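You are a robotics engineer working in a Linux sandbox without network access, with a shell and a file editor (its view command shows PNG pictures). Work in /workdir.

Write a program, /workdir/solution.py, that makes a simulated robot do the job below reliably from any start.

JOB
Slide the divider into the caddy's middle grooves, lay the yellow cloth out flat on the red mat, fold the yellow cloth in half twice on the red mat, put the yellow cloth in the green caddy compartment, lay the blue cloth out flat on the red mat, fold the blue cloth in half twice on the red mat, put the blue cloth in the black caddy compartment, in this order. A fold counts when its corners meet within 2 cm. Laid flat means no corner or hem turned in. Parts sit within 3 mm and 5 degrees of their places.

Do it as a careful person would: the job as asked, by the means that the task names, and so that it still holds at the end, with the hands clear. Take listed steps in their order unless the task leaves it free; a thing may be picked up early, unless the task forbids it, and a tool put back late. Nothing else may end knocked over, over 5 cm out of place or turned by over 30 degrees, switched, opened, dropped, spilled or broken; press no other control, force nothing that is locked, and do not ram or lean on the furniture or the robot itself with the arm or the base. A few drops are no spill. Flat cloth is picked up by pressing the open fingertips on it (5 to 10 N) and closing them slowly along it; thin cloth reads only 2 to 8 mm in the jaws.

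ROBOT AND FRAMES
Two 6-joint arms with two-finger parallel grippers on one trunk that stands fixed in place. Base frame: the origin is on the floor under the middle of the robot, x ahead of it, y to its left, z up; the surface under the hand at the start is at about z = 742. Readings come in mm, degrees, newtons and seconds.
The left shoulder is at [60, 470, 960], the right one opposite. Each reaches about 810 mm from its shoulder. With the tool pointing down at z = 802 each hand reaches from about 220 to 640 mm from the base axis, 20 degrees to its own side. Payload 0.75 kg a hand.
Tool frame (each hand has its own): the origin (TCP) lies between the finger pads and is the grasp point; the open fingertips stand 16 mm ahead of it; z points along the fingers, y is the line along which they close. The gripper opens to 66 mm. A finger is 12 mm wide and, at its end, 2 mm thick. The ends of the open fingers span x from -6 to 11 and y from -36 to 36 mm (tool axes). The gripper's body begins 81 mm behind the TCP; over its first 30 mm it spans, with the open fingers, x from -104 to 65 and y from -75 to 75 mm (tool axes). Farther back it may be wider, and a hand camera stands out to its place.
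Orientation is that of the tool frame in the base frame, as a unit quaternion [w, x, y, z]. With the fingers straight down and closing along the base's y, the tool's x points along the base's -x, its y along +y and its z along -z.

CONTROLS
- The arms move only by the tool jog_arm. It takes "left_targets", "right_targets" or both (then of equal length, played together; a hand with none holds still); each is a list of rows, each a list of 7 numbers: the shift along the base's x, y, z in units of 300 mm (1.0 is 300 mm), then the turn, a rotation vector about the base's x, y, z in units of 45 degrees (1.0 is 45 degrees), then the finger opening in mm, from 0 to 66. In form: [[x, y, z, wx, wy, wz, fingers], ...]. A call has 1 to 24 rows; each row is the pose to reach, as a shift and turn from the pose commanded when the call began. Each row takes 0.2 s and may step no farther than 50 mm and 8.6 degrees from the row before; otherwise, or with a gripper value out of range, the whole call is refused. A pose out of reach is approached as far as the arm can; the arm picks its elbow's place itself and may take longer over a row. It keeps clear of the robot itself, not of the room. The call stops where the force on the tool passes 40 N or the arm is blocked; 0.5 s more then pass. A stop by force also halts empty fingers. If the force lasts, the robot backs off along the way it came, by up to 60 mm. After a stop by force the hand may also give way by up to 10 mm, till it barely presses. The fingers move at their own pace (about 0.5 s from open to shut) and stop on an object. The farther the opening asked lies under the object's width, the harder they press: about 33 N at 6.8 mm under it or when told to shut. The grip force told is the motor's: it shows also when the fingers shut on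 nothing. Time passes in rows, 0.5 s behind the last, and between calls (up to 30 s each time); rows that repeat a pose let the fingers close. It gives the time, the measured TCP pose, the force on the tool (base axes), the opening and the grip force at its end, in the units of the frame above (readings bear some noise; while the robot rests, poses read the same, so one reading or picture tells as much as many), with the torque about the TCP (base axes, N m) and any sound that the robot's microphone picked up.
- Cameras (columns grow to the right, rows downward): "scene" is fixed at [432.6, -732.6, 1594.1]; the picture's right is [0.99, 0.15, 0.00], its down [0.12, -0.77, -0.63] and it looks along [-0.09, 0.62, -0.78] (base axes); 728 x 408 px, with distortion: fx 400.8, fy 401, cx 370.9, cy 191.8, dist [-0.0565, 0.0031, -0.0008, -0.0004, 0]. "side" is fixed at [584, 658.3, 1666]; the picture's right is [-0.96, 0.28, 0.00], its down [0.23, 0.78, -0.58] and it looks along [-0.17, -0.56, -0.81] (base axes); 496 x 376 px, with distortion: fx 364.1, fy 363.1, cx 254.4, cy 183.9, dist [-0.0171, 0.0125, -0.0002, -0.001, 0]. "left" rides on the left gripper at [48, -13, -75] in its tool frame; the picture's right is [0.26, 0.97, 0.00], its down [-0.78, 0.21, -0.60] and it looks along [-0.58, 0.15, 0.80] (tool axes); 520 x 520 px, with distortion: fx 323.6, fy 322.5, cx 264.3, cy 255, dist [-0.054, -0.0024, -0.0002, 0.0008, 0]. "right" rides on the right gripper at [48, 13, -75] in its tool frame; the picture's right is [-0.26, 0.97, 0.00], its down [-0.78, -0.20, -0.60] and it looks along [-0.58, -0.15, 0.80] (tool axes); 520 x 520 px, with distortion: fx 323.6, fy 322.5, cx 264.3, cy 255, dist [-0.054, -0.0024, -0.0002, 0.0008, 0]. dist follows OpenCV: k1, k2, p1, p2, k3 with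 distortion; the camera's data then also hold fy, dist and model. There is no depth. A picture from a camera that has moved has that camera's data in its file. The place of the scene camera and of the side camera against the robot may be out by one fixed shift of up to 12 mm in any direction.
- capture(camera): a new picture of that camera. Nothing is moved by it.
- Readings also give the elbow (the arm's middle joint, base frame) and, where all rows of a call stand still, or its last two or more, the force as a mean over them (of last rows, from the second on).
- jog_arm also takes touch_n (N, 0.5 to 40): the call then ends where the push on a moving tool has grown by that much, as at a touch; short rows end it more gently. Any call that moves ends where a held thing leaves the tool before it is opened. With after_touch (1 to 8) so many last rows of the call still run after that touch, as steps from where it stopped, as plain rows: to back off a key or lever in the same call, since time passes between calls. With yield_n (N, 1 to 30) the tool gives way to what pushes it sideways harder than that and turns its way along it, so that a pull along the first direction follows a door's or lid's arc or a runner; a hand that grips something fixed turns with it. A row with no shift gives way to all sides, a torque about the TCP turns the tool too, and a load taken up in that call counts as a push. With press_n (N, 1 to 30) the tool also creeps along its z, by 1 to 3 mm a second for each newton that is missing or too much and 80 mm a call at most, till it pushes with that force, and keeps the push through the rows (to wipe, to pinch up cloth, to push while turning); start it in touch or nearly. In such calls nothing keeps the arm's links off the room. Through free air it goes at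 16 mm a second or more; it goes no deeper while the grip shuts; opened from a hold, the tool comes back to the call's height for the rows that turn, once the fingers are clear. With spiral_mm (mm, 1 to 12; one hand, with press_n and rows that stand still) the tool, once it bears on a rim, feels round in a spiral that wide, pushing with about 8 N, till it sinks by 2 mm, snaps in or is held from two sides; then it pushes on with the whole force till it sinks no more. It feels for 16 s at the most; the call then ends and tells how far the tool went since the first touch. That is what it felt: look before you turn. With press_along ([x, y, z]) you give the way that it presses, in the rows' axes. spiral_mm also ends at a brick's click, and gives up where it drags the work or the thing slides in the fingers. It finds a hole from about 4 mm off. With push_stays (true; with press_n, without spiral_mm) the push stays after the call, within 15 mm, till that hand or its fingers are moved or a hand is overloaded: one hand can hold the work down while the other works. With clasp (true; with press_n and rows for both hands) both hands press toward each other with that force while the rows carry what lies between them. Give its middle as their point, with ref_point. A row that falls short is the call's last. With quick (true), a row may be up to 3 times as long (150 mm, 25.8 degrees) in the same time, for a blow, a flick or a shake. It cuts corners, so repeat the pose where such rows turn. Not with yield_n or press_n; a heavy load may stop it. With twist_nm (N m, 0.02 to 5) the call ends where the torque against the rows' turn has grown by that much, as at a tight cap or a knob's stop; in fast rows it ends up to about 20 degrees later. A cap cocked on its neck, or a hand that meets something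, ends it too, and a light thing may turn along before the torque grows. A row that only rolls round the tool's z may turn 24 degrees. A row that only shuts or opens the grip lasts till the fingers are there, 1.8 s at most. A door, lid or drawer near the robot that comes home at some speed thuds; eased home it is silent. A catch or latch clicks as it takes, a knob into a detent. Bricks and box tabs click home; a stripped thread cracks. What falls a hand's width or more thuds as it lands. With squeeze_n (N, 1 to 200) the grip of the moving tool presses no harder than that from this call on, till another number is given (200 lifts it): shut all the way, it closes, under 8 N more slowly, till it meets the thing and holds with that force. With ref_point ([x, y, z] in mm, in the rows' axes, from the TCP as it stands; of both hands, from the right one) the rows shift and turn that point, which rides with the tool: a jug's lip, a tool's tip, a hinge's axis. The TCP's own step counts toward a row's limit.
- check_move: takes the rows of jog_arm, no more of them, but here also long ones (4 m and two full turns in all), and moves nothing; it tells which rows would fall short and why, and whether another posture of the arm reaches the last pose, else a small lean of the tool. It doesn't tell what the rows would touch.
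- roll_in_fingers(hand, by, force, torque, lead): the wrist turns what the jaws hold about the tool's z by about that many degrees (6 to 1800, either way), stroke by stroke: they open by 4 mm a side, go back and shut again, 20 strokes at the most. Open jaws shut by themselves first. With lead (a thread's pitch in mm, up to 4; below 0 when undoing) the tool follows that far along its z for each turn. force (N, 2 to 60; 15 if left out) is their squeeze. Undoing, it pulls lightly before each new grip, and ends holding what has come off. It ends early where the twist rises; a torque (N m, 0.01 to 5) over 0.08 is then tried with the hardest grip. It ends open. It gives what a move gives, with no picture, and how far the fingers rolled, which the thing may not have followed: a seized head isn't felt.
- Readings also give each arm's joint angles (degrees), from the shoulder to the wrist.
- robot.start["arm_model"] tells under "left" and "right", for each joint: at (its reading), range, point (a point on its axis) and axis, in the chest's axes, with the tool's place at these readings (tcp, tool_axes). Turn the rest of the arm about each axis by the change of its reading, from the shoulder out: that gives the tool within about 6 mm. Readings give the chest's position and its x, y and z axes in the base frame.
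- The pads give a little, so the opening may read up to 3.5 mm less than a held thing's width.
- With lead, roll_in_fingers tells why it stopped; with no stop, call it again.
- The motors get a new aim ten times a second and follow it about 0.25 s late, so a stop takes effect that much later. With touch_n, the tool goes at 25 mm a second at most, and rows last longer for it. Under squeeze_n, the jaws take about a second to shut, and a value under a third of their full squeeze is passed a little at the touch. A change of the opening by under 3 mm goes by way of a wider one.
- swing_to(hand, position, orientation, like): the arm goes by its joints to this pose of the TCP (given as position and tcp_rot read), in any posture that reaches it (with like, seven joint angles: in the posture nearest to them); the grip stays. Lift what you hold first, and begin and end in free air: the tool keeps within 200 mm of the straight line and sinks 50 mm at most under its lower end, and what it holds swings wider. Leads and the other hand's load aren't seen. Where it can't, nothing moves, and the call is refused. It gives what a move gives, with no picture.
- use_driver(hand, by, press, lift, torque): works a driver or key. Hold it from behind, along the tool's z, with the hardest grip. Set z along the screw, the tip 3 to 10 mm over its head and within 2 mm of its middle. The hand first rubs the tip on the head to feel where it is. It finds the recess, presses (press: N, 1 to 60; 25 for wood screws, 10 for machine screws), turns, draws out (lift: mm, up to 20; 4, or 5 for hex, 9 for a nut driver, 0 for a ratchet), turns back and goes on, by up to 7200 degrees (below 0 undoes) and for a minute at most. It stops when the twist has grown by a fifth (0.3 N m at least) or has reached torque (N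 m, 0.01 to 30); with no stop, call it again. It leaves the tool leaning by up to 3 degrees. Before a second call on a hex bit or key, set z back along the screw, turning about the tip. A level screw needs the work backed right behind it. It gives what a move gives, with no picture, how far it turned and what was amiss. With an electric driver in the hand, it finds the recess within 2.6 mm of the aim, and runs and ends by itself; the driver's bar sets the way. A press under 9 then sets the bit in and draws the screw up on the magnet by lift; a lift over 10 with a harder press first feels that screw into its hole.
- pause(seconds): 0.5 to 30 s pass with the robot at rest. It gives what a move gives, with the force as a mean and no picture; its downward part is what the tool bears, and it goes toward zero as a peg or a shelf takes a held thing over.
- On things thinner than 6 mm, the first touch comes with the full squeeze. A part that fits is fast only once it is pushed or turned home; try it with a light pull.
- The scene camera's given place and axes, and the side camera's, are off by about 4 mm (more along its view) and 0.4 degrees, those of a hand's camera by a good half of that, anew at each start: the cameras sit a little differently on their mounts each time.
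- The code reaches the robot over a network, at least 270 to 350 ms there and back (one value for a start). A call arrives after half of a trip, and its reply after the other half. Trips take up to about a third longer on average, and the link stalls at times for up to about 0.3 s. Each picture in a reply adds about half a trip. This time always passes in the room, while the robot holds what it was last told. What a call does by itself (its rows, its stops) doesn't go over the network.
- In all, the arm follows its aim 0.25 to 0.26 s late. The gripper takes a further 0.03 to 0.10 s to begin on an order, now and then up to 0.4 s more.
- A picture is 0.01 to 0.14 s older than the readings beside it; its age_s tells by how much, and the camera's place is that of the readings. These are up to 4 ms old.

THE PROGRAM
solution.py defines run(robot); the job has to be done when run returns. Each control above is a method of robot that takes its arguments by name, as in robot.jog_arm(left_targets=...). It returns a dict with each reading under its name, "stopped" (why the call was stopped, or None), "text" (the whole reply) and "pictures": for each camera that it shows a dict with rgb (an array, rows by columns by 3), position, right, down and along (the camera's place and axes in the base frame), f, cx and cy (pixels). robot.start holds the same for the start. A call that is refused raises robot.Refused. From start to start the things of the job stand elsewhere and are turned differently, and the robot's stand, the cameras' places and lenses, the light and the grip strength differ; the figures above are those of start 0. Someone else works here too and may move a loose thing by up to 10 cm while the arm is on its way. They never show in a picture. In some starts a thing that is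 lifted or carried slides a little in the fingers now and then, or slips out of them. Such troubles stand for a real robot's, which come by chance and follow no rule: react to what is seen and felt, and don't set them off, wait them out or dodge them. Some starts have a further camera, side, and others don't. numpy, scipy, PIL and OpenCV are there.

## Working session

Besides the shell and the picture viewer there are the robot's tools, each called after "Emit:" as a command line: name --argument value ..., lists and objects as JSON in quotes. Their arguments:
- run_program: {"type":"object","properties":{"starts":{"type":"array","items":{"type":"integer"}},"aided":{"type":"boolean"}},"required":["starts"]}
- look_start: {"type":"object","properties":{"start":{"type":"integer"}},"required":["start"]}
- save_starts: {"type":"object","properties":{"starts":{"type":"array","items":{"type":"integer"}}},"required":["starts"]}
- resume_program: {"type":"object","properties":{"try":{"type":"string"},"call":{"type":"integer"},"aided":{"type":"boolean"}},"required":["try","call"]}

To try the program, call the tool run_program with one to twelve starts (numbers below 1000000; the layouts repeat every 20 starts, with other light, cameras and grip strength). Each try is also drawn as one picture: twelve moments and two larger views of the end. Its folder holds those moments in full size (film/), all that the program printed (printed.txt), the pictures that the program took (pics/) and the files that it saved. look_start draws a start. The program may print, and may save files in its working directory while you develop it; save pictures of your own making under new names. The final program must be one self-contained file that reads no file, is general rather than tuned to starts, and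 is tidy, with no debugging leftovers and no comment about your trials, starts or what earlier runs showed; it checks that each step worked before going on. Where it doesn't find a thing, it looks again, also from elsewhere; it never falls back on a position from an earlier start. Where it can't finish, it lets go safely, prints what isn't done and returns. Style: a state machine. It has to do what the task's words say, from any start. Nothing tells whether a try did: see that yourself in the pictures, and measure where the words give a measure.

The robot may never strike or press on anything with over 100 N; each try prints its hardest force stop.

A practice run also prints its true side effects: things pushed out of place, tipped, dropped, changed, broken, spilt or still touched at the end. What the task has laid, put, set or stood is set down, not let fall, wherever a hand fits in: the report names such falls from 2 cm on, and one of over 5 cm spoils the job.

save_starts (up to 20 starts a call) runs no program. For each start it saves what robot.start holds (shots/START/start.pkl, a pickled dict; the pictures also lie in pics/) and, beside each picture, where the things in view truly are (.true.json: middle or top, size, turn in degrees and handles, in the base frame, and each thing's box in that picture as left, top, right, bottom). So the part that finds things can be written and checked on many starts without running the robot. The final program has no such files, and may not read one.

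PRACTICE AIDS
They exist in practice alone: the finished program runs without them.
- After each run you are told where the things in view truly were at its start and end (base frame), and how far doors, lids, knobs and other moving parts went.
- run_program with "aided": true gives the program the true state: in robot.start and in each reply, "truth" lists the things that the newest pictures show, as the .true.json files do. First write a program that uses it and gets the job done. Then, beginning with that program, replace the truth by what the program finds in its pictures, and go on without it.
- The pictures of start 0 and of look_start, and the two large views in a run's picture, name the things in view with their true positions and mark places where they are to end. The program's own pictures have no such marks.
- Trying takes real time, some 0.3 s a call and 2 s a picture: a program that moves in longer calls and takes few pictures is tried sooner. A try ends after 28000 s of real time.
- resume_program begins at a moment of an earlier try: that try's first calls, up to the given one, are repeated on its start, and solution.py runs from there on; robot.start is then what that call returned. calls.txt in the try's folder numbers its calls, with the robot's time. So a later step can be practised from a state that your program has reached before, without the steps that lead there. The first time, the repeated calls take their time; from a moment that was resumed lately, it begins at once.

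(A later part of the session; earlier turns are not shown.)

```bash
cd /workdir; cat src/e_handling.py
```

```text
# ---------------------------------------------------------------- pinching and laying cloth

CLOTH = 296.0
PINCH = 48.0


def pinch_at(rig, hand, xy, closing, opening, turn_by=0.0, z=MAT_Z):
    """The pose for a pinch there that leaves the wrist room to turn by so much, or None."""
    arm = rig.arms[hand]
    liked = arm.radial(xy) - np.clip(turn_by / 2, -70, 70)
    off = wrap(heading(closing) + 90 - liked, 180)
    for yaw in (liked + off, liked + off - math.copysign(180, off)):
        pose = arm.leaning(at(xy, z + 1), yaw, level=True, grip=opening)
        if pose and arm.within_turn(xy, yaw) == yaw and (
                not rig.holds(OTHER[hand]) or rig.clearance({hand: pose}) > 5):
            return pose
    return None


def tilted(pose, way, degrees):
    """The pose with the fingertip on that side lower than the other."""
    closing = unit(pose.matrix[:2, 1])
    return pose.but(lean=pose.lean - degrees * closing * np.sign(closing @ way)).with_tip_at(pose.tip)


def edge_pinch(rig, hand, edge, inward, bite, tilt, turn_by=0.0):
    """A pinch with one fingertip on the mat, which takes all the layers at an edge, or None."""
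    opening = bite + 13
    pose = pinch_at(rig, hand, edge + inward * (bite - opening / 2), inward, opening, turn_by)
    return pose and tilted(pose, -inward, tilt)


def corner_pinch(rig, hand, corner, closing, opening, turn_by):
    """A pinch just inside a corner, along a hem or the diagonal, as near to a direction as the arm can do it."""
    angle = math.radians(np.clip(corner.angle, 20, 170))
    choices = [(corner.tip + corner.inward * min(11 / math.sin(angle / 2), 24), corner.inward)]
    for k, hem in enumerate(corner.edges):
        inside = left_of(hem) * (1 - 2 * k)
        choices.append((corner.tip + 12 * inside + hem * (10 + np.clip(12 / math.tan(angle), 0, 18)), hem))
    poses = (pinch_at(rig, hand, outer + way * opening / 2, way, opening, turn_by)
             for outer, way in sorted(choices, key=lambda choice: -abs(choice[1] @ closing)))
    return next((pose for pose in poses if pose is not None), None)


def inward_lean(gap):
    """How far the fingertips of two hands lean toward each other to keep the grippers apart."""
    return float(np.clip((190 - gap) / 4, 0, 25))


def crease_pinches(rig, left_spot, right_spot, opening):
    """Pinches across a line at two of its points, or None."""
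    poses = {}
    lean = inward_lean(length(left_spot - right_spot))
    for hand, spot, other in (("left", left_spot, right_spot), ("right", right_spot, left_spot)):
        arm, inward = rig.arms[hand], unit(other - spot)
        tip = at(spot, MAT_Z + 1)
        pose = Pose(tip, heading(inward) + (180 if lean else 0), lean * inward, opening).with_tip_at(tip)
        extra = arm.least_lean(arm.read_of(pose), inward, 38 - lean)
        if extra is None:
            return None
        total = lean + extra + min(extra, 2)
        poses[hand] = pose.but(lean=total * inward).with_tip_at(tip + at(inward, 0.3) * min(total, 5))
    return poses


def touch_down(rig, poses):
    """Set the fingertips on the cloth, making up for the arm's lag on the last stretch."""
    if rig.move({hand: pose.but(by=20 * UP) for hand, pose in poses.items()}, step=36):
        return False
    misses = {hand: (pose.tip - rig.pose(hand).tip) * [1, 1, 0] for hand, pose in poses.items()}
    if max(map(length, misses.values())) > 14:
        return False
    return not rig.move({hand: pose.but(by=UP + 0.7 * misses[hand]) for hand, pose in poses.items()}, step=12)


def sweep(rig, spots, shifts):
    """Press the fingertips on the cloth and slide it over the mat."""
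    poses = {}
    for hand, spot in spots.items():
        outermost = max((spot, spot + shifts[hand]), key=lambda xy: length(xy - rig.arms[hand].shoulder[:2]))
        pose = rig.arms[hand].leaning(at(outermost, MAT_Z + 1), -SIDE[hand] * 60, grip=3.0)
        poses[hand] = pose.with_tip_at(at(spot, MAT_Z + 1))
    if rig.move({hand: pose.but(by=70 * UP) for hand, pose in poses.items()}) or not touch_down(rig, poses):
        return
    count = math.ceil(max(map(length, shifts.values())) / 9)
    rows = {}
    for hand, shift in shifts.items():
        sideways = toward(rig.arms[hand].radial(spots[hand]) + 90)
        lag = 13 * sideways * np.sign(sideways @ shift)
        rows[hand] = [rig.read(hand)] * 3 + [rig.read(hand).but(by=at(shift * k / count + lag * min(k / 2, 1), 0))
                                             for k in range(1, count + 1)]
    rig.jog(rows, press_n=4, press_along=[0, 0, -1])
    rig.move({hand: rig.pose(hand).but(by=70 * UP) for hand in poses})


V = dict(stepwise=True)


def pinch(rig, poses, shifts=None):
    """Press the open fingertips on the cloth and close them, shifting meanwhile. Gives whether all hold it."""
    if not touch_down(rig, poses):
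        return False
    if shifts or V["stepwise"]:
        shares = np.r_[np.zeros(6), np.arange(1, 7) / 6, 1, 1]
        rig.jog({hand: [rig.read(hand).but(grip=pose.grip * (1 - share), by=share * at((shifts or {}).get(hand, (0, 0)), 0))
                        for share in shares] for hand, pose in poses.items()},
                press_n=7, press_along=[0, 0, -1], squeeze_n=40)
    else:
        rig.jog({hand: [rig.read(hand)] * 6 + [rig.read(hand).but(grip=0)] * 2 for hand in poses}, press_n=7, squeeze_n=40)
    for _ in range(2):
        if any(rig.opening(hand) > 7 for hand in poses):
            rig.jog({hand: [rig.read(hand)] * 2 for hand in poses}, press_n=7, press_along=[0, 0, -1])
    slack = [hand for hand in poses if rig.squeeze(hand) < 15 and rig.opening(hand) > 0.6]
    if slack:
        rig.jog({hand: [rig.read(hand).but(grip=grip) for grip in (rig.opening(hand) + 1.5, 0, 0)] for hand in slack})
    return all(map(rig.holds, poses))


def unpinch(rig, shifts, opening):
    """Open the fingers while they press and slide, which draws the pinched ridge flat, and lift them."""
    shares = (0, 0, 0.2, 0.4, 0.6, 0.8, 1, 1)
    rig.jog({hand: [rig.read(hand).but(grip=opening * share, by=at(shift * share, 0)) for share in shares]
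             for hand, shift in shifts.items()}, press_n=6, press_along=[0, 0, -1])
    rig.move({hand: rig.pose(hand).but(by=50 * UP) for hand in shifts})


def lay(rig, end, chord, span, drop, travel, tilt=0.0, leans=None):
    """Let the cloth hang between both hands, and lay it down by drawing it along to an end.

    The line from the right hand to the left turns to the heading chord. A travel above zero goes
    to the left of that line. Gives whether both hands still hold.
    """
    now = {hand: rig.pose(hand) for hand in HANDS}
    line = (now["left"].tip - now["right"].tip)[:2]
    middle = now["right"].tip[:2] + line / 2
    turn_by = wrap(chord - heading(line))
    path = travel * toward(chord + 90)
    start = end - path

    def pose(hand, spot, height, turned, gap, tilted):
        arm, across = rig.arms[hand], SIDE[hand] * toward(heading(line) + turned * turn_by)
        tip = at(spot + across * gap / 2, MAT_Z + height)
        yaw = arm.within_turn(tip, now[hand].yaw + turned * turn_by)
        lean = leans[hand] if leans else inward_lean(gap)
        return Pose(tip, yaw, -lean * across - tilted * tilt * unit(path), 0).with_tip_at(tip)

    top = drop + 35
    rise = [(middle, 100, 0.1, min(length(line), span) - 6, 0), ((middle + start) / 2, top, 0.7, span - 8, 0),
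            (start, top, 1, span - 6, 0)]
    fall = [(start + share * path, height, 1, span - 4, share)
            for share, height in ((0.13, 0.95 * drop), (0.48, 0.45 * drop), (0.8, 0.08 * drop + 16), (1, 11))]
    for stations, step, rest in ((rise, 40, 2), (fall, 20 + drop / 18, 0)):
        stopped = rig.move({hand: [pose(hand, *station) for station in stations] for hand in HANDS}, step, rest)
        if stopped or not all(map(rig.holds, HANDS)):
            return False
    return True


def let_go(rig, hands, opening, z=MAT_Z + 4, away=(0.0, 0.0), outward=0.0):
    """Bring the fingertips down to a height, open them, and draw them out of the cloth."""
    ways = {}
    for hand in hands:
        now = rig.pose(hand)
        upright = now.but(lean=(0, 0)) if now.tip[2] > z + 60 else now
        down = upright.with_tip_at(at(now.tip, min(z, now.tip[2])))
        aside = at(np.add(away, (0, SIDE[hand] * outward)), 0)
        ways[hand] = [down, down.but(grip=opening), down.but(grip=opening),
                      down.but(grip=opening, by=aside - (20 - outward / 2) * down.matrix[:, 2]),
                      down.but(grip=opening, by=aside + 30 * UP - 45 * down.matrix[:, 2])]
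    if ways:
        rig.move(ways, step=36)
```

```bash
cd /workdir; cat src/f_cloth_job.py
```

```text
# ---------------------------------------------------------------- the work on one cloth

class Machine:
    """States are methods that give the name of the next state; each may be entered only so often."""

    FIRST = None
    LIMITS = {}

    def work(self):
        """Gives whether the machine came to its goal."""
        self.visits = dict.fromkeys(self.LIMITS, 0)
        state = self.FIRST
        while state != "done":
            self.visits[state] += 1
            if self.visits[state] > self.LIMITS[state]:
                return False
            state = getattr(self, state)()
        return True


def lookout(rig, mat, hand, x=10, y=205, z=1025, yaw=127):
    """A pose high on the hand's own side of the mat, its camera looking inward."""
    side = SIDE[hand]
    return rig.arms[hand].leaning(at(mat.world([x, y * side]), z), mat.yaw - yaw * side, grip=OPEN)


class ClothJob(Machine):
    FIRST = "inspect"
    LIMITS = dict(inspect=25, take_any=5, draw_out=6, take_tail=8, take_neighbour=8, smooth=6, unroll=5, pull=5,
                  fold_once=2, check_once=3,
                  fold_twice=2, check_twice=3, stow=2, check_stowed=2)

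    def __init__(self, rig, mat, colour, compartment):
        self.rig, self.mat, self.colour, self.compartment = rig, mat, colour, compartment
        self.views, self.chart = [], None
        self.missed = []
        self.holder, self.last, self.smoothed, self.slid = None, None, 0, 0
        self.lane = mat.origin[1] / 2

    # -- looking

    def see(self, poses, fixed=False):
        for hand in poses:
            self.rig.untangle(hand)
        self.rig.move(poses)
        self.views = [self.rig.look(hand, self.mat) for hand in poses]
        self.views += [self.rig.look(camera) for camera in self.rig.fixed if fixed]
        self.chart = Chart(self.mat, self.colour, self.views)
        return self.chart.area > 3000

    def see_mat(self, **place):
        return self.see({hand: lookout(self.rig, self.mat, hand, **place) for hand in HANDS})

    def is_on_mat(self):
        return (np.abs(self.mat.local(self.chart.outline()[0])) < MAT_HALF + 3).all()

    def is_flat(self):
        quad = Quad(self.chart)
        return (self.is_on_mat() and quad.free > 0.85 and quad.sides.min() > CLOTH - 11
                and self.chart.area > 0.965 * CLOTH ** 2 and quad.missing.max() < 9 and quad.ragged < 9)

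    def best_corner(self, hand, cost):
        def total(corner):
            return corner.doubt + cost(corner) + 1.5 * sum(length(corner.tip - tip) < 25 for tip in self.missed)

        corners = [corner for corner in self.chart.corners()
                   if corner_pinch(self.rig, hand, corner, corner.inward, OPEN, 0) is not None]
        return min(corners, key=total, default=None)

    def near_corners(self):
        """The two ends of the hem nearest to the robot, if the cloth lies mostly open."""
        if self.chart.area < 0.68 * CLOTH ** 2:
            return None
        corners = self.chart.corners()
        ends = {hand: min(corners, key=lambda corner: length(corner.tip - spot) + 4 * corner.doubt)
                for hand, spot in zip(HANDS, Quad(self.chart).corners)}
        return ends if 215 < length(ends["left"].tip - ends["right"].tip) < CLOTH + 20 else None

    # -- taking hold

    def take(self, corners, closings, opening, turn_by):
        """Pinch corners, aiming again from just above them. Gives whether all are held."""
        rig, hands = self.rig, list(corners)

        def poses():
            return {hand: corner_pinch(rig, hand, corner, closings[hand], opening, turn_by)
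                    for hand, corner in corners.items()}

        for tilt in (0, 2.5, -2):
            aims = poses()
            if None in aims.values() or rig.move({hand: aim.but(by=125 * UP) for hand, aim in aims.items()}):
                break
            closer = Chart(self.mat, self.colour, self.views + [rig.look(hand, self.mat) for hand in corners])
            if closer.area < 3000 or not tilt and closer.has_left(self.chart):
                return False
            seen = closer.corners()
            for hand, corner in corners.items():
                again = min(seen, key=lambda other: length(other.tip - corner.tip) + 4 * other.doubt, default=corner)
                corners[hand] = again if length(again.tip - corner.tip) < (40 if tilt else 25) else corner
            if pinch(rig, {hand: tilted(pose or aims[hand], corners[hand].inward, tilt)
                           for hand, pose in poses().items()}):
                self.missed = []
                return True
            corners = {hand: corner for hand, corner in corners.items() if not rig.holds(hand)}
            unpinch(rig, dict.fromkeys(corners, np.zeros(2)), opening)
        self.missed += [corner.tip for corner in corners.values()]
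        let_go(rig, [hand for hand in hands if rig.holds(hand)], opening)
        return False

    def take_along_hem(self, hand, corner, opening, turn_by=0.0):
        longer = max(corner.runs, key=lambda end: length(end - corner.tip))
        return self.take({hand: corner}, {hand: unit(longer - corner.tip)}, opening, turn_by)

    def start_again(self):
        let_go(self.rig, [hand for hand in HANDS if self.rig.arms[hand].grip == 0], OPEN)
        return "inspect"

    def held_gap(self):
        return length((self.rig.pose("left").tip - self.rig.pose("right").tip)[:2])

    # -- states

    def inspect(self):
        if not (self.see_mat() and self.is_on_mat()):
            self.views += [self.rig.look(camera) for camera in self.rig.fixed]
            rough = Chart(self.mat, self.colour, self.views)
            x, y = self.mat.local(rough.middle) if rough.area > 3000 else (30, 320)
            self.chart = rough
            if y > 150:
                self.see({"left": lookout(self.rig, self.mat, "left", x - 20, y + 60, 1025, 90)}, fixed=True)
            if self.chart.area < 3000:
                return "inspect"
        quad = Quad(self.chart)
        last, self.last = self.last, None
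        if self.is_flat():
            return "fold_once"
        if self.near_corners() is None:
            return "take_any"
        if last == "smooth":
            return "unroll"
        if last == "unroll" and self.chart.area > 0.88 * CLOTH ** 2:
            return "pull"
        if last == "pull" and self.chart.area > 0.93 * CLOTH ** 2 and self.slid < 2:
            return "unroll"
        return "smooth" if self.smoothed < 3 and quad.sides[0] > CLOTH - 60 else "take_any"

    def take_any(self):
        """Take the corner that looks most like a single layer."""
        self.holder = "left" if self.mat.local(self.chart.middle)[1] > 30 else "right"
        corner = self.best_corner(self.holder, lambda c: -min(length(end - c.tip) for end in c.runs) / 80)
        if corner is None:
            return "inspect"
        self.smoothed = 0
        taken = self.take_along_hem(self.holder, corner, OPEN, wrap(-70 * SIDE[self.holder] - heading(corner.inward)))
        return "draw_out" if taken else "inspect"

    def draw_out(self):
        """Drag the cloth out from the one hand that holds it, so that a corner trails behind."""
        rig, hand, (x, y) = self.rig, self.holder, self.mat.origin
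        arm, now = rig.arms[hand], rig.pose(hand)
        start, end = np.array({"left": [(470, -110), (290, y + 280)], "right": [(490, 95), (285, y / 2 - 205)]}[hand])
        low = 765 if hand == "left" else 850
        here = now.tip[:2]
        stations = [(here, 950), ((here + start) / 2, 1150), (start, 1150)]
        stations += [(start + share * (end - start), max(z, low))
                     for share, z in ((0.12, 1090), (0.45, 920), (0.72, 800), (1, 765))]
        twist = np.clip(now.yaw - arm.radial(here), -150, 150)
        way = [Pose(at(xy, z), arm.radial(xy) + twist, grip=0) for xy, z in stations]
        return "take_tail" if not rig.move({hand: way}, step=40) and rig.holds(hand) else self.start_again()

    def take_tail(self):
        """Take the trailing corner too and lay the cloth down between both hands; the first then lets go."""
        hand, anchor = OTHER[self.holder], self.rig.pose(self.holder).tip[:2]
        place = (0, 60, 1010, 90) if hand == "right" else (40, 160, 1010, 105)
        if not self.see({hand: lookout(self.rig, self.mat, hand, *place)}, fixed=True):
            return self.start_again()
        corner = self.best_corner(hand, lambda c: -length(c.tip - anchor) / 25)
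        if corner is None or length(corner.tip - anchor) < 200 or len(self.missed) > 2:
            return self.start_again()
        diagonal = min(length(end - corner.tip) for end in corner.runs) > 55
        if not (self.take({hand: corner}, {hand: corner.inward}, PINCH + 4, 0) if diagonal
                else self.take_along_hem(hand, corner, PINCH)):
            return "take_tail"
        if not lay(self.rig, np.array([282, self.mat.origin[1] + 20]), 90, self.held_gap(), 250, 330):
            return self.start_again()
        let_go(self.rig, [self.holder], OPEN)
        self.holder = hand
        return "take_neighbour"

    def take_neighbour(self):
        """Take the trailing tip, which is a corner next to the held one, and lay the cloth open."""
        hand, anchor = OTHER[self.holder], self.rig.pose(self.holder).tip[:2]
        if not self.see({hand: lookout(self.rig, self.mat, hand, 30, 130, 1010, 110)}, fixed=True):
            return self.start_again()

        def outer_hem(corner):
            return max(corner.runs, key=lambda end: unit(end - corner.tip) @ unit(corner.tip - anchor)) - corner.tip

        def cost(corner):
            fits = corner.tip[0] - anchor[0] > 150 and 200 < length(corner.tip - anchor) < CLOTH + 10
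            return (length(outer_hem(corner)) < 90) * 0.7 + (not fits) * 9 - (corner.tip[0] - anchor[0] - 200) / 100

        corner = self.best_corner(hand, cost)
        if corner is None or corner.doubt + cost(corner) > 2.7 or len(self.missed) > 2:
            self.missed = []
            return "draw_out"
        turn_by = wrap(90 - heading(SIDE[hand] * (corner.tip - anchor)))
        if not (self.take({hand: corner}, {hand: unit(outer_hem(corner))}, PINCH, turn_by)
                if length(outer_hem(corner)) >= 90 else self.take_along_hem(hand, corner, PINCH, turn_by)):
            return "take_neighbour"
        span = np.clip(self.held_gap(), CLOTH - 2 * PINCH + 20, CLOTH - 24)
        lay(self.rig, np.array([598, self.lane]), 90, span, 275, -355)
        self.last = "open"
        return self.start_again()

    def smooth(self):
        """Lift the cloth by its near hem and draw it flat."""
        corners = self.near_corners()
        hem = corners["left"].tip - corners["right"].tip
        self.smoothed += 1
        if not self.take(corners, dict.fromkeys(HANDS, left_of(unit(hem))), PINCH, wrap(90 - heading(hem))):
            return "inspect"
        if not lay(self.rig, np.array([284, self.lane]), 90, self.held_gap(), 262, 350):
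            return self.start_again()
        let_go(self.rig, HANDS, PINCH + 12)
        self.last, self.slid = "smooth", 0
        return "inspect"

    def shortfall(self):
        """By how much the cloth is shorter than it should be from its near hem to its far one."""
        quad = Quad(self.chart)
        lines = np.linspace(quad.corners[0], quad.corners[1], 31)[1:-1]
        steps = np.arange(-40, 360)[:, None] * unit(quad.middles[2] - quad.middles[0])
        return CLOTH - min(self.chart.covers(start + steps).sum() for start in lines[1:-1])

    def slide_by_side(self, side, distance):
        """Slide the cloth by two of its corners, outward over the side between them."""
        shape = Folded(self.chart)
        outward = -shape.inwards[side]
        along = left_of(outward)
        ends = [(shape.tips[side] + 24 * (along - outward), distance * outward - 5 * along),
                (shape.tips[(side + 1) % 4] - 24 * (along + outward), distance * outward + 5 * along)]
        ends.sort(key=lambda end: -end[0][1])
        sweep(self.rig, *({hand: end[k] for hand, end in zip(HANDS, ends)} for k in (0, 1)))

    def unroll(self):
        """Slide the cloth away from its tucked hem, which clings to the mat and rolls out."""
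        room = 640 - self.chart.outline()[0][:, 0].max()
        self.slide_by_side(2, max(min(2 * self.shortfall() + 10, room), 20))
        self.last, self.slid = "unroll", self.slid + 1
        return "inspect"

    def pull(self):
        """Slide the cloth back, which draws the last wrinkles out."""
        reaches = self.chart.outline()[0][:, 0]
        wanted = max(2 * self.shortfall() + 10, reaches.max() - self.mat.origin[0] - MAT_HALF[0] + 30)
        self.slide_by_side(0, max(min(wanted, reaches.min() - 265), 20))
        self.last = "pull"
        return "inspect"

    def pinch_crease(self, poses, shifts=None):
        """Come down on two points of a middle line and pinch them. Gives whether both are held."""
        rig = self.rig
        apart = {hand: unit(pose.tip - poses[OTHER[hand]].tip) * 3 * max(length(p.lean) for p in poses.values())
                 for hand, pose in poses.items()}
        if rig.move({hand: [pose.but(by=150 * UP + apart[hand]), pose.but(by=100 * UP)] for hand, pose in poses.items()}):
            return False
        if Chart(self.mat, self.colour, [rig.look(hand, self.mat) for hand in HANDS]).has_left(self.chart):
            return False
        for tilt in (0, 2, -2):
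            if pinch(rig, {hand: tilted(pose, toward(0), tilt * (hand not in (shifts or {})))
                           for hand, pose in poses.items() if not rig.holds(hand)}, shifts):
                return True
            unpinch(rig, {hand: np.zeros(2) for hand in HANDS if not rig.holds(hand)}, PINCH)
        return False

    def fold_once(self):
        """Lift the cloth by the ends of its middle line, and lay the hanging halves down together."""
        quad = Quad(self.chart)
        right, left = quad.middles[1::2] + unit(quad.edges[1]) * V['offset'] / 2
        inward = 12 * unit(left - right)
        poses = crease_pinches(self.rig, left - inward, right + inward, PINCH)
        end = np.array([self.mat.origin[0] / 2 + 220, 100])
        if not (poses and self.pinch_crease(poses) and lay(self.rig, end, 8, self.held_gap() + V['stretch'], 140, 195, 20)):
            return self.start_again()
        let_go(self.rig, HANDS, 22, MAT_Z + 11, 14 * toward(98))
        return "check_once"

    def check_once(self):
        if not self.see_mat():
            return "inspect"
        sides = Folded(self.chart).sides
        return "fold_twice" if sides[::2].max() < 170 and sides[1::2].min() > 255 else "inspect"

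    def fold_twice(self):
        """The same across the doubled cloth, whose open side is taken by its edge."""
        rig, shape = self.rig, Folded(self.chart)
        hem, crease = shape.middles[1], shape.middles[3]
        inward = unit(crease - hem)
        end = np.array([V['end'], -10])
        if V['offset']:
            poses = crease_pinches(rig, crease - 20 * inward, hem + 5 * inward, PINCH)
            if not (poses and self.pinch_crease(poses) and lay(rig, end, 90, self.held_gap() + 4, 140, 195, 20)):
                return self.start_again()
            let_go(rig, HANDS, 22, MAT_Z + 11, (-14, 0))
            return "check_twice"
        right = edge_pinch(rig, "right", hem, inward, V['bite'], V['tilt'])
        if right is None:
            return "inspect"
        shift, tip = inward * (right.grip / 2 + 5), at(crease - 20 * inward, MAT_Z + 3)
        for lean in range(18, 40, 3):
            left = Pose(tip, heading(inward), -lean * inward, PINCH).with_tip_at(tip)
            if rig.clearance({"left": left, "right": right.but(by=at(shift, 0))}) > 6:
                break
        span = length(crease - hem) - 20 - V['bite']
        leans = {"left": V['leans'][0], "right": V['leans'][1]}
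        if not (self.pinch_crease({"left": left, "right": right}, {"right": shift})
                and lay(rig, end, 90, span + 4, 140, V['travel'], 15, leans)):
            return self.start_again()
        let_go(rig, HANDS, 22, MAT_Z + 10, (-10, 0), 22)
        return "check_twice"

    def check_twice(self):
        if not self.see_mat(x=0, y=150, z=930, yaw=90):
            return "inspect"
        return "stow" if Folded(self.chart).sides.max() < 200 else "inspect"

    def stow(self):
        """Lift the packet by the middle of its last crease, and lay it into the compartment."""
        rig, shape = self.rig, Folded(self.chart)
        side = V['side']
        edge, inward = shape.middles[side], shape.inwards[side]
        turn_by = wrap(V['way'] - heading(-inward))
        pose = edge_pinch(rig, "right", edge, inward, 30, 7, turn_by)
        if pose is None or rig.move({"left": lookout(rig, self.mat, "left"), "right": pose.but(by=100 * UP)}):
            return "done"
        if not pinch(rig, {"right": pose}, {"right": inward * (pose.grip / 2 + 4)}):
            let_go(rig, ["right"], PINCH)
            return "check_twice"
        now, way = rig.pose("right"), toward(V['way'])

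        def station(along, height, tilt=0):
            tip = at(self.compartment + along * way, 747 + height)
            return Pose(tip, now.yaw + turn_by, -tilt * way, 0).with_tip_at(tip)

        start = -140 if V['comb'] else -80
        rig.move({"right": [now.but(by=at(inward * 25, 90), lean=(0, 0)), now.but(by=at(inward * 50, 190), lean=(0, 0)),
                            station(start, 190)]}, step=34, rest=2)
        rig.move({"right": [station(start, 135), station(-65, 122), station(0, 60, 10), station(40, 24, 20), station(58, 14, 20)]}, step=22)
        let_go(rig, ["right"], 26, 747 + 12, 8 * way)
        return "check_stowed"

    def check_stowed(self):
        rig = self.rig
        rig.move({"right": rig.arms["right"].leaning(at(self.compartment + [0, -75], 900), 90, grip=OPEN)})
        rig.look("right")
        return "done"
```

```bash
cd /workdir; cat dev/build.sh dev/common.py dev/hook.py dev/watch.py dev/e11.py dev/show.py dev/flow.py dev/charts2.py dev/lib.py dev/tools.py dev/fake_states.py dev/fake.py
```

```text
#!/bin/bash
# build.sh [experiment.py ...]: concatenates src (and the hooks with an experiment) into solution.py
cd /workdir
if [ -n "$1" ]; then cat src/*.py dev/hook.py "$@" > solution.py; else cat src/*.py > solution.py; fi
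python3 -m py_compile solution.py && date

def calibrate(robot):
    rig = Rig(robot)
    mats = [m for m in (find_mat(View(robot.start['pictures'][c])) for c in rig.fixed) if m is not None]
    mat = Frame(np.mean([m.origin for m in mats], axis=0), np.mean([m.yaw for m in mats]))
    for x, y, z, yaw, lean in ((-150, 170, 900, -35, 0), (-40, 200, 880, -70, 24), (170, 210, 900, -135, 0), (50, 220, 960, -105, 0), (-110, 200, 1064, -62, 0)):
        rig.move({h: rig.arms[h].leaning(at(mat.world([x, y * SIDE[h]]), z), yaw * SIDE[h], least=lean, grip=OPEN) for h in HANDS})
        for h in HANDS: rig.look(h, mat)
    for c in rig.fixed:
        v = rig.picture(c); f = fit_to_mat(v, mat, v.position, 12.0, 0.5)
        if f is not None: rig.fixed[c] = f[0]
    say('calibrated', mat.origin, rig.arms['left'].errors, rig.arms['right'].errors, rig.fixed)
    checkpoint(rig, 'start', mat=mat.__dict__)
    return rig, mat


# ---- development hooks
import pickle, time, traceback, os, json, glob, sys
np.set_printoptions(suppress=True, precision=1, linewidth=170)
STATE = ['start']
def stack_tag():
    names = []; f = sys._getframe(1)
    while f:
        names.append(f.f_code.co_name); f = f.f_back
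    skip = {'stack_tag', 'call', 'jog', 'move', 'look', 'picture', '_logged_look', '_logged_jog', '_logged_move', 'wrapped', 'work', 'run', 'experiment', '<module>', '<listcomp>', '<dictcomp>', 'snap', 'see_mat', 'take_along_hem', 'lay_by_near_hem', 'slide_by_side', '_run'}
    names = names[:names.index('work')] if 'work' in names else names[:6]
    names = [n for n in names if n not in skip][::-1]
    return STATE[0] + ' ' + '.'.join(names[1:])
class Logged:
    def __init__(s, robot):
        s._r = robot; s.start = robot.start; s.Refused = robot.Refused; s.log = []; s.n = 0; s.t0 = time.time(); s.last = robot.start; s.tag = ''
    def __getattr__(s, name):
        f = getattr(s._r, name)
        def call(**kw):
            t = time.time()
            rep = f(**kw); s.n += 1; tag = stack_tag() + s.tag
            if name == 'capture':
                s.log.append(('cap', kw['camera'], dict(rep, reading=s.last, tag=tag, n=s.n)))
            else:
                if 'clock' in rep: s.last = rep
                s.log.append((name, kw, dict(rep, tag=tag, n=s.n, real=time.time() - t)))
            return rep
        return call
def say(*more):
    with open('trace.txt', 'a') as f: print(*more, file=f)
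_jog = Rig.jog
def _logged_jog(rig, rows, **k):
    before = rig.reading['clock']; out = _jog(rig, rows, **k); r = rig.reading
    say('#%d %s t=%.1f n%d' % (rig.robot.n, stack_tag(), r['clock'], len(list(rows.values())[0])), (r['stopped'] or '')[:80], 'REACH' if 'out of reach' in r['text'] else '',
        *['| %s tip%s aim%s yaw%.0f lean%s F%s o%.1f g%.0f' % (h[0], rig.pose(h).tip, rig.arms[h].true_of(rows[h][-1]).tip, rig.pose(h).yaw, rig.pose(h).lean.round(), np.array(r[h + '_contact_force']).round(), r[h + '_opening'], r[h + '_gripper_force']) for h in rows])
    return out
Rig.jog = _logged_jog
_move0 = Rig.move
def _logged_move(rig, *a, **k):
    out = _move0(rig, *a, **k)
    if out: say('   MOVE', stack_tag(), out[:200])
    return out
Rig.move = _logged_move
_look = Rig.look
def _logged_look(self, camera, *a, **k):
    v = _look(self, camera, *a, **k)
    p = self.robot.log[-1][2]['pictures'][camera]
    p['raw'] = {k: p[k] for k in ('position', 'right', 'down', 'along')}
    p['position'] = v.position; p['right'], p['down'], p['along'] = v.axes; p['cast'] = v.cast
    return v
Rig.look = _logged_look
def snap(rig, cams, tag):
    rig.robot.tag = ' ' + tag
    for c in cams: rig.look(c)
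    rig.robot.tag = ''
def start_number(robot):
    return int(os.getcwd().split('start')[-1].split('_')[0])
def checkpoint(rig, name, **extra):
    pickle.dump(dict(arms={h: a.__dict__ for h, a in rig.arms.items()}, fixed=rig.fixed, casts=rig.casts, n=rig.robot.n, **extra), open('cp_%s.pkl' % name, 'wb'))
def wrap_states(cls):
    for name in cls.LIMITS:
        def make(name, f):
            def wrapped(self):
                STATE[0] = '%s:%s%d' % (getattr(self, 'colour', 'd')[0], name, self.visits[name])
                if self.rig.reading['clock'] > globals().get('CLOCK', 1e9) + (100 if re.search('fold|check|stow', name) else 0): return 'done'
                out = f(self); more = ''
                if name in ('inspect', 'check_once', 'check_twice') and self.chart is not None and self.chart.area > 3000:
                    q = Quad(self.chart)
                    more = '%dk %s m%.0f r%.0f' % (self.chart.area // 1000, q.sides.round().astype(int), q.missing.max(), q.ragged)
                    if name != 'inspect':
                        fo = Folded(self.chart); more = '%.1fk %s b%s' % (self.chart.area / 1000, fo.sides.round().astype(int), np.round(fo.bulges).astype(int))
                    say('   corners', q.corners.round().tolist(), 'free %.2f' % q.free)
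                say('==', STATE[0], '->', out, 't=%.0f real=%.0f' % (self.rig.reading['clock'], time.time() - self.rig.robot.t0), more)
                return out
            return wrapped
        setattr(cls, name, make(name, getattr(cls, name)))
for _c in Machine.__subclasses__(): wrap_states(_c)
_run = globals().get('run')
def run(robot):
    robot = Logged(robot)
    try:
        (globals().get('experiment') or _run)(robot)
    except Exception:
        traceback.print_exc(file=open('trace.txt', 'a')); print(traceback.format_exc()[-600:])
    finally:
        pickle.dump(robot.log, open('log.pkl', 'wb'))

_let_go = let_go
def let_go(rig, hands, *a, **k):
    if any(s in STATE[0] for s in ('fold_twice', 'stow')) and hands: snap(rig, list(hands), 'held')
    _let_go(rig, hands, *a, **k)
_move = Rig.move
def wrapped(rig, ways, step=44.0, rest=0, **k):
    out = _move(rig, ways, step, rest, **k)
    if rest and any(s in STATE[0] for s in ('fold_twice', 'stow')): snap(rig, list(rig.fixed) + (['left'] if 'stow' in STATE[0] else []), 'hang')
    return out
Rig.move = wrapped
_pinch = pinch
def pinch(rig, poses, shifts=None):
    out = _pinch(rig, poses, shifts)
    say('PINCH', STATE[0], out, [(h, rig.opening(h), rig.squeeze(h)) for h in poses])
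    if shifts: snap(rig, list(poses), 'shut')
    return out
def close_up(rig, tip, yaw):
    pose = rig.arms['right'].leaning(at(tip - 40 * toward(yaw), 785), yaw, grip=OPEN)
    rig.move({'right': [pose.but(by=80 * UP), pose]}); snap(rig, ['right'], 'closeup')
    rig.move({'right': pose.but(by=80 * UP)})
def watching(name, tips):
    f = getattr(ClothJob, name)
    def wrapped(self):
        out = f(self)
        if self.chart.area > 3000:
            for k, yaw in tips: close_up(self.rig, Folded(self.chart).tips[k], yaw)
        return out
    setattr(ClothJob, name, wrapped)
watching('check_twice', [(2, 135)])

watching('check_once', [(1, 60), (2, 120)])
def experiment(robot):
    k = start_number(robot) % 12
    colour = 'blue' if k % 2 == 1 else 'yellow'
    V.update(stepwise=k % 4 < 2, offset=14 if k in (5, 10) else 0, stretch=[10, 16][k // 2 % 2], end=345,
             bite=[22, 32][k // 3 % 2], tilt=[8, 5][k // 6], leans=[(20, 38), (25, 25), (15, 45)][k % 3], travel=195,
             side=0, way=90, comb=k % 4 in (0, 3))
    global CLOCK; CLOCK = 270
    rig, mat = calibrate(robot)
    say('variant', colour, V)
    print(colour, ClothJob(rig, mat, colour, mat.world([5 + (108 if colour == 'blue' else -108), -405])).work())
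import sys; sys.path.insert(0,'/workdir/dev')
from lib import *
def pics(run, pats, cams=None, half=330, centre=(450,20,880)):
    out=[]
    for k,p,r in caps(run):
        if any(re.search(t, r['tag']) for t in pats) and (cams is None or k in cams):
            im=p['rgb'][:,:,::-1].copy()
            if k in('scene','side'):
                u,v=proj(p,[centre])[0]; h=int(half*p['f']/np.linalg.norm(np.array(centre)-p['position']))
                im=cv2.getRectSubPix(im,(2*h,2*h),(float(u),float(v))); im=cv2.resize(im,(520,520),interpolation=cv2.INTER_CUBIC)
            cv2.putText(im,'%s %s %s'%(run.split('start')[-1],k[:2],r['tag']),(5,28),0,0.95,(0,255,0),2)
            out.append(im)
    return out
import re
if __name__=='__main__':
    ims=[]
    for k in eval(sys.argv[2]):
        ims+=pics('/workdir/runs/%s_start%d'%(sys.argv[1],k),sys.argv[3].split(','),sys.argv[6].split(',') if len(sys.argv)>6 else None)
    grid(ims,int(sys.argv[4]),'/workdir/pics/o.png',int(sys.argv[5]))
import sys,re,glob
run=sys.argv[1]
ks=eval(sys.argv[2]) if len(sys.argv)>2 else sorted(int(d.split('start')[-1]) for d in glob.glob('/workdir/runs/%s_start*'%run))
for k in ks:
    out=[];last=None
    for l in open('/workdir/runs/%s_start%d/trace.txt'%(run,k)):
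        if l.startswith('=='):
            m=re.match(r'== (\w):(\S+) -> (\S+) t=(\d+) real=(\d+) ?(.*)',l)
            name=m.group(2).replace('take_','').replace('inspect','I').replace('draw_out','draw').replace('neighbour','nb').replace('smooth','sm')
            out.append((m.group(1).upper()+': ' if m.group(1)!=last else '')+name+('('+m.group(6).strip()+')' if m.group(6).strip() else '')); last=m.group(1); t=m.group(4),m.group(5)
        elif 'Error' in l: out.append(l.strip())
    print(k,' '.join(out),'t=%s real=%s'%t)
import sys; sys.path.insert(0,'/workdir/dev')
from charts import *
# inspect charts with the pinch marks of the state that follows
ims=[]
for k in eval(sys.argv[2]):
    run='/workdir/runs/%s_start%d'%(sys.argv[1],k); sts=states(run)
    for i,st in enumerate(sts):
        if any(re.search(t,st) for t in sys.argv[3].split(',')):
            nxt=sts[i+1] if i+1<len(sts) else st
            im=chart_img(run,st,scale=float(sys.argv[5]),marks_from=nxt)
            if im is not None:
                cv2.putText(im,'>'+nxt[2:],(5,im.shape[0]-8),0,0.6,(255,255,255),2); ims.append(im)
grid(ims,int(sys.argv[4]),'/workdir/pics/o.png')
import glob
for _f in sorted(glob.glob('/workdir/src/*.py')):
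    exec(compile(open(_f).read(), _f, 'exec'))
from tools import *
def qmat(q): return Rotation.from_quat([q[1], q[2], q[3], q[0]]).as_matrix()
def truth_of(i):
    d = {}
    for f in glob.glob(f'/workdir/shots/{i % 20}/pics/*.true.json'):
        for t in json.load(open(f))['things']: d[t['name']] = t
    return d
np.set_printoptions(suppress=True, precision=2, linewidth=170)
def view_of(p): return View(p, p.get('cast'))
def draw_chart(ch, views, scale=0.6, marks=()):
    local = np.stack(np.meshgrid(*map(np.arange, ch.LOW, ch.HIGH), indexing="ij"), axis=-1)
    pts = np.concatenate([ch.mat.world(local), np.full((*local.shape[:2], 1), 743.5)], axis=-1)
    acc = np.zeros((*pts.shape[:2], 3)); W = np.zeros(pts.shape[:2]) + 1e-12
    for v in views:
        px = v.project(pts.reshape(-1, 3)).astype(np.float32).reshape(*pts.shape[:2], 2)
        im = cv2.remap(v.rgb, px, None, cv2.INTER_CUBIC); c = v.colours_at(pts)
        good = (c.is_mat() | c.is_table() | c.is_blue() | (c.blue < -0.5) & (c.bright > 35) | (c.bright > 90))
        w = (v.sharpness_at(pts) * (0.02 * (c.bright > 0) + cv2.GaussianBlur(morph(good, cv2.MORPH_CLOSE, 4).astype(np.float32), (0, 0), 2))) ** 4
        acc += w[..., None] * im; W += w
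    im = np.clip(acc / W[..., None] * 1.15, 0, 255).astype(np.uint8)[::-1, ::-1, ::-1].copy()
    def P(xy):
        c = ch.HIGH - 1 - ch.mat.local(xy); return (int(c[1]), int(c[0]))
    if ch.area > 500:
        o, free = ch.outline()
        for p, f in zip(o[::4], free[::4]): cv2.circle(im, P(p), 1, (0, 255, 0) if f else (255, 0, 255), -1)
        for c in ch.corners():
            cv2.circle(im, P(c.tip), 6, (255, 255, 255), 1); cv2.putText(im, '%.0f/%.1f' % (c.angle, c.doubt), P(c.tip - 12 * c.inward), 0, 0.55, (255, 255, 255), 2)
    for m in marks: cv2.drawMarker(im, P(m), (255, 255, 0), 0, 14, 2)
    return cv2.resize(im, None, fx=scale, fy=scale, interpolation=cv2.INTER_AREA)
def mat_of(run):
    return Frame(**{k: v for k, v in pickle.load(open(sorted(glob.glob(run + '/cp_*.pkl'))[0], 'rb'))['mat'].items() if k != 'axes'})
import pickle, json, glob, os, sys
import numpy as np, cv2
def load(run):
    return pickle.load(open(run + '/log.pkl', 'rb'))
def lastrun(k=-1):
    return sorted(glob.glob('/workdir/runs/*'))[k]
def proj(p, P):
    R = np.array([p['right'], p['down'], p['along']])
    Q = (np.atleast_2d(P) - p['position']) @ R.T
    x = Q[:, :2] / Q[:, 2:]
    r2 = (x ** 2).sum(1, keepdims=True)
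    d = p['dist']
    x = x * (1 + d[0] * r2 + d[1] * r2 ** 2)
    out = x * [p['f'], p['fy']] + [p['cx'], p['cy']]
    out[(Q[:, 2] < 5) | (r2[:, 0] > 2.5)] = np.nan
    return out
def rect(c, size, yaw, z, n=30):
    a = np.radians(yaw); u = np.array([np.cos(a), np.sin(a)]) * size[0] / 2; v = np.array([-np.sin(a), np.cos(a)]) * size[1] / 2
    cs = [np.array(c[:2]) + s * u + t * v for s, t in [(1, 1), (1, -1), (-1, -1), (-1, 1), (1, 1)]]
    pts = np.vstack([np.linspace(cs[i], cs[i + 1], n) for i in range(4)])
    return np.c_[pts, np.full(len(pts), z)]
def poly(im, uv, col=(0, 255, 0)):
    for a, b in zip(uv[:-1], uv[1:]):
        if np.isfinite(a).all() and np.isfinite(b).all():
            cv2.line(im, tuple((a * 16).astype(int)), tuple((b * 16).astype(int)), col, 1, cv2.LINE_AA, 4)
def grid(ims, n, path, size=None):
    if size: ims = [cv2.resize(i, (int(i.shape[1] * size / i.shape[0]), size), interpolation=cv2.INTER_AREA if size < i.shape[0] else cv2.INTER_CUBIC) for i in ims]
    H = max(i.shape[0] for i in ims); W = max(i.shape[1] for i in ims)
    ims = [cv2.copyMakeBorder(i, 0, H - i.shape[0], 0, W - i.shape[1], cv2.BORDER_CONSTANT) for i in ims]
    while len(ims) % n: ims.append(np.zeros_like(ims[0]))
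    cv2.imwrite(path, np.vstack([np.hstack(ims[i:i + n]) for i in range(0, len(ims), n)]))
def ortho(p, x0, x1, y0, y1, z=742, s=1.0):
    """top view: up = +x, left = +y"""
    xs = np.arange(x1, x0, -1 / s); ys = np.arange(y1, y0, -1 / s)
    X, Y = np.meshgrid(xs, ys, indexing='ij')
    uv = proj(p, np.c_[X.ravel(), Y.ravel(), np.full(X.size, z)]).astype(np.float32)
    uv = np.nan_to_num(uv, nan=-10).reshape(*X.shape, 2)
    return cv2.remap(p['rgb'][:, :, ::-1].copy(), uv[..., 0], uv[..., 1], cv2.INTER_CUBIC)
def caps(run):
    return [(kw, rep['pictures'][kw], rep) for n, kw, rep in load(run) if n == 'cap']
def sheet(run, n=4, size=390, sel=None, path='/workdir/pics/o.png', sq=True):
    ims = []
    for i, (c, p, rep) in enumerate(caps(run)):
        if sel is not None and i not in sel: continue
        im = p['rgb'][:, :, ::-1].copy()
        if sq and im.shape[1] > im.shape[0]:
            u = proj(p, [[430, 30, 850]])[0, 0]; h = im.shape[0]
            a = int(np.clip(u - h / 2, 0, im.shape[1] - h)); im = im[:, a:a + h].copy()
        cv2.putText(im, '%d %s' % (i, c), (5, 22), 0, 0.7, (0, 255, 0), 2)
        ims.append(im)
    grid(ims, n, path, size)
if __name__ == '__main__':
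    run = sys.argv[1] if len(sys.argv) > 1 and sys.argv[1] != '-' else lastrun()
    sheet(run, int(sys.argv[2]) if len(sys.argv) > 2 else 4, int(sys.argv[3]) if len(sys.argv) > 3 else 390, eval(sys.argv[4]) if len(sys.argv) > 4 else None)
import sys; sys.path.insert(0,'/workdir/dev')
import fake, os
for i in map(int, sys.argv[1:]):
    d='/tmp/fake_start%d'%i; os.makedirs(d,exist_ok=True); os.chdir(d)
    if os.path.exists('trace.txt'): os.remove('trace.txt')
    g={'__name__':'solution'}; exec(compile(open('/workdir/solution.py').read(),'/workdir/solution.py','exec'),g)
    np=g['np']; cv2=g['cv2']
    R=lambda x0,x1,y0,y1:[(x0,y0),(x1,y0),(x1,y1),(x0,y1)]
    shapes={'inspect1':R(-150,-20,250,380),'take_any1':R(-150,-20,250,380),'take_tail1':[(-110,290),(-110,0),(-20,-60),(40,30)],'take_neighbour1':[(-120,-160),(90,40),(-120,240)],
      'inspect2':R(-70,200,-145,145),'smooth1':R(-70,200,-145,145),'inspect3':R(-124,140,-148,148),'inspect4':R(-100,176,-148,148),'inspect5':R(-124,172,-148,148),'fold_once1':R(-124,172,-148,148),'check_once1':R(-130,166,-40,108),'fold_twice1':R(-130,166,-40,108),'check_twice1':R(-65,83,-84,64)}
    def init(c, mat, colour, views, z=0):
        c.mat = mat; m = np.zeros(c.HIGH - c.LOW, np.uint8); p=np.array(shapes[g['STATE'][0][2:]])+[400,0]-mat.origin-c.LOW
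        cv2.fillPoly(m,[p[:,::-1].round().astype(np.int32)],1); c.mask=m>0; c.bare = ~c.mask; c.area = c.mask.sum(); c.middle=mat.world(np.argwhere(c.mask).mean(axis=0) + c.LOW)
    g['Chart'].__init__=init
    g['run'](fake.Fake(i)); print(); os.system('cut -c1-250 trace.txt | grep -E "%s"' % os.environ.get('G','==|Error'))
"""A kinematic stand-in that only checks the calls' form."""
import pickle, sys, os, numpy as np
from scipy.spatial.transform import Rotation as Rt
class Refused(Exception): pass
class Fake:
    Refused = Refused
    def __init__(s, i):
        import json, glob
        s.start = pickle.load(open(f'/workdir/shots/{i}/start.pkl', 'rb'))
        s.start['truth'] = json.load(open(f'/workdir/shots/{i}/pics/000_scene.true.json'))['things']
        s.r = {k: v for k, v in s.start.items() if k not in ('pictures', 'arm_model')}
    def capture(s, camera): return dict(pictures={camera: dict(s.start['pictures'][camera])}, stopped=None)
    def jog_arm(s, **kw):
        r = dict(s.r); ns = set()
        for h in ('left', 'right'):
            if h + '_targets' not in kw: continue
            T = np.array(kw[h + '_targets']); ns.add(len(T)); assert 1 <= len(T) <= 24
            P = np.vstack([np.zeros(3), T[:, :3] * 300]); R = Rt.from_rotvec(np.vstack([np.zeros(3), T[:, 3:6] * 45]), degrees=True)
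            assert np.linalg.norm(np.diff(P, axis=0), axis=1).max() <= 50, 'step'
            assert np.degrees((R[1:] * R[:-1].inv()).magnitude()).max() <= 8.6, np.degrees((R[1:] * R[:-1].inv()).magnitude())
            r[h + '_position'] = list(np.array(r[h + '_position']) + P[-1]); w, x, y, z = r[h + '_tcp_rot']
            x, y, z, w = (R[-1] * Rt.from_quat([x, y, z, w])).as_quat(); r[h + '_tcp_rot'] = [w, x, y, z]; r[h + '_opening'] = max(T[-1, 6], 1.3)
        assert len(ns) == 1
        r['clock'] += 0.85 + 0.2 * ns.pop(); s.r = r; r['text'] = ''
        for h in ('left', 'right'): r[h + '_gripper_force'] = 30
        return r
if __name__ == '__main__':
    for i in map(int, sys.argv[1:]):
        d = f'/tmp/fake_start{i}'; os.makedirs(d, exist_ok=True); os.chdir(d)
        if os.path.exists('trace.txt'): os.remove('trace.txt')
        g = {'__name__': 'solution'}; exec(compile(open('/workdir/solution.py').read(), '/workdir/solution.py', 'exec'), g)
        if os.environ.get('SQUARE'):
            def init(c, mat, colour, views, z=0):
                c.mat = mat; c.mask = np.zeros(c.HIGH - c.LOW, bool); x0, x1, y0, y1 = eval(os.environ['SQUARE']); c.mask[x0 - c.LOW[0]:x1 - c.LOW[0], y0 - c.LOW[1]:y1 - c.LOW[1]] = 1; c.bare = ~c.mask; c.area = c.mask.sum()
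            g['Chart'].__init__ = init
        g['run'](Fake(i))
        print(i, open('trace.txt').read().splitlines()[-1][:150])
```

```bash
cd /workdir/dev; python3 flow.py 013 2>&1 | cut -c1-700
```

```text
0 Y: I1(24k [153 184 175 145] m59 r27) any1 draw1 tail1 nb1 I2(57k [211 178 243 344] m39 r44) any2 draw2 tail2 nb2 t=277 real=1195
1 B: I1(27k [170 141 124 198] m22 r32) any1 draw1 tail1 tail2 tail3 tail4 t=275 real=1753
2 Y: I1(25k [158 184 181 148] m60 r27) any1 draw1 tail1 tail2 tail3 tail4 tail5 tail6 tail7 tail8 t=119 real=566
3 B: I1(27k [172 143 122 196] m24 r33) any1 draw1 tail1 nb1 I2(77k [334 286 233 261] m33 r42) sm1 I3(79k [295 266 298 275] m9 r6) unroll1 I4(88k [296 298 298 298] m9 r6) fold_once1 check_once1(44.6k [133 300 145 300] b[3 9 2 5]) fold_twice1 I5(38k [152 247 131 234] m13 r41) t=278 real=1099
4 Y: I1(25k [211 162 112 149] m19 r24) any1 draw1 tail1 nb1 I2(80k [296 299 271 273] m12 r9) sm1 I3(80k [299 268 297 268] m3 r6) unroll1 I4(82k [310 281 277 274] m16 r20) pull1 I5(86k [295 290 297 292] m6 r7) fold_once1 check_once1(43.3k [144 290 145 282] b[ 9 10  6 10]) fold_twice1 check_twice1(25.1k [156 119 151 171] b[16  3 23 52]) stow1 check_stowed1 t=338 real=1251
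5 B: I1(27k [178 142 125 193] m25 r29) any1 draw1 tail1 nb1 draw2 tail2 nb2 I2(72k [329 269 227 256] m29 r43) sm1 I3(75k [296 250 293 267] m12 r8) unroll1 I4(86k [295 294 295 293] m13 r9) t=270 real=1120
6 Y: I1(25k [238 156 105 165] m30 r26) any1 draw1 tail1 tail2 nb1 draw2 tail3 nb2 draw3 tail4 nb3 draw4 tail5 t=274 real=1281
7 B: I1(27k [175 132 133 212] m28 r26) any1 draw1 tail1 tail2 tail3 tail4 I2(32k [148 146 184 398] m78 r41) any2 draw2 t=273 real=1157
8 Y: I1(25k [161 195 182 145] m63 r27) any1 draw1 tail1 I2(29k [310 180 137 116] m22 r43) any2 draw2 tail2 nb1 nb2 t=278 real=1121
9 B: I1(27k [177 141 127 195] m26 r30) any1 draw1 tail1 nb1 I2(78k [300 275 287 266] m19 r15) sm1 I3(80k [299 271 297 273] m7 r5) unroll1 I4(87k [297 301 298 287] m5 r4) fold_once1 check_once1(43.2k [127 292 144 298] b[10  7  4  7]) fold_twice1 check_twice1(25.5k [117 156 152 163] b[ 9  9 28 37]) stow1 check_stowed1 t=300 real=1182
10 Y: I1(25k [162 195 176 143] m60 r26) any1 draw1 tail1 nb1 draw2 tail2 nb2 draw3 tail3 nb3 draw4 tail4 nb4 t=282 real=1367
11 B: I1(26k [174 133 132 208] m28 r26) any1 draw1 tail1 nb1 I2(73k [295 267 268 253] m7 r9) sm1 I3(81k [294 274 297 273] m5 r11) unroll1 I4(88k [294 298 298 296] m4 r3) fold_once1 check_once1(44.5k [141 295 145 298] b[2 5 4 5]) fold_twice1 check_twice1(22.0k [140 152 146 138] b[12 21  7 11]) stow1 check_stowed1 t=339 real=1297
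```

```bash
cd /workdir/dev; python3 show.py 013 "[4,9,11]" "fold_twice.*(shut|hang|held),check_twice" 6 300; python3 - <<'E'
import cv2; print(cv2.imread('/workdir/pics/o.png').shape)
E
```

```text
(1500, 1800, 3)
```

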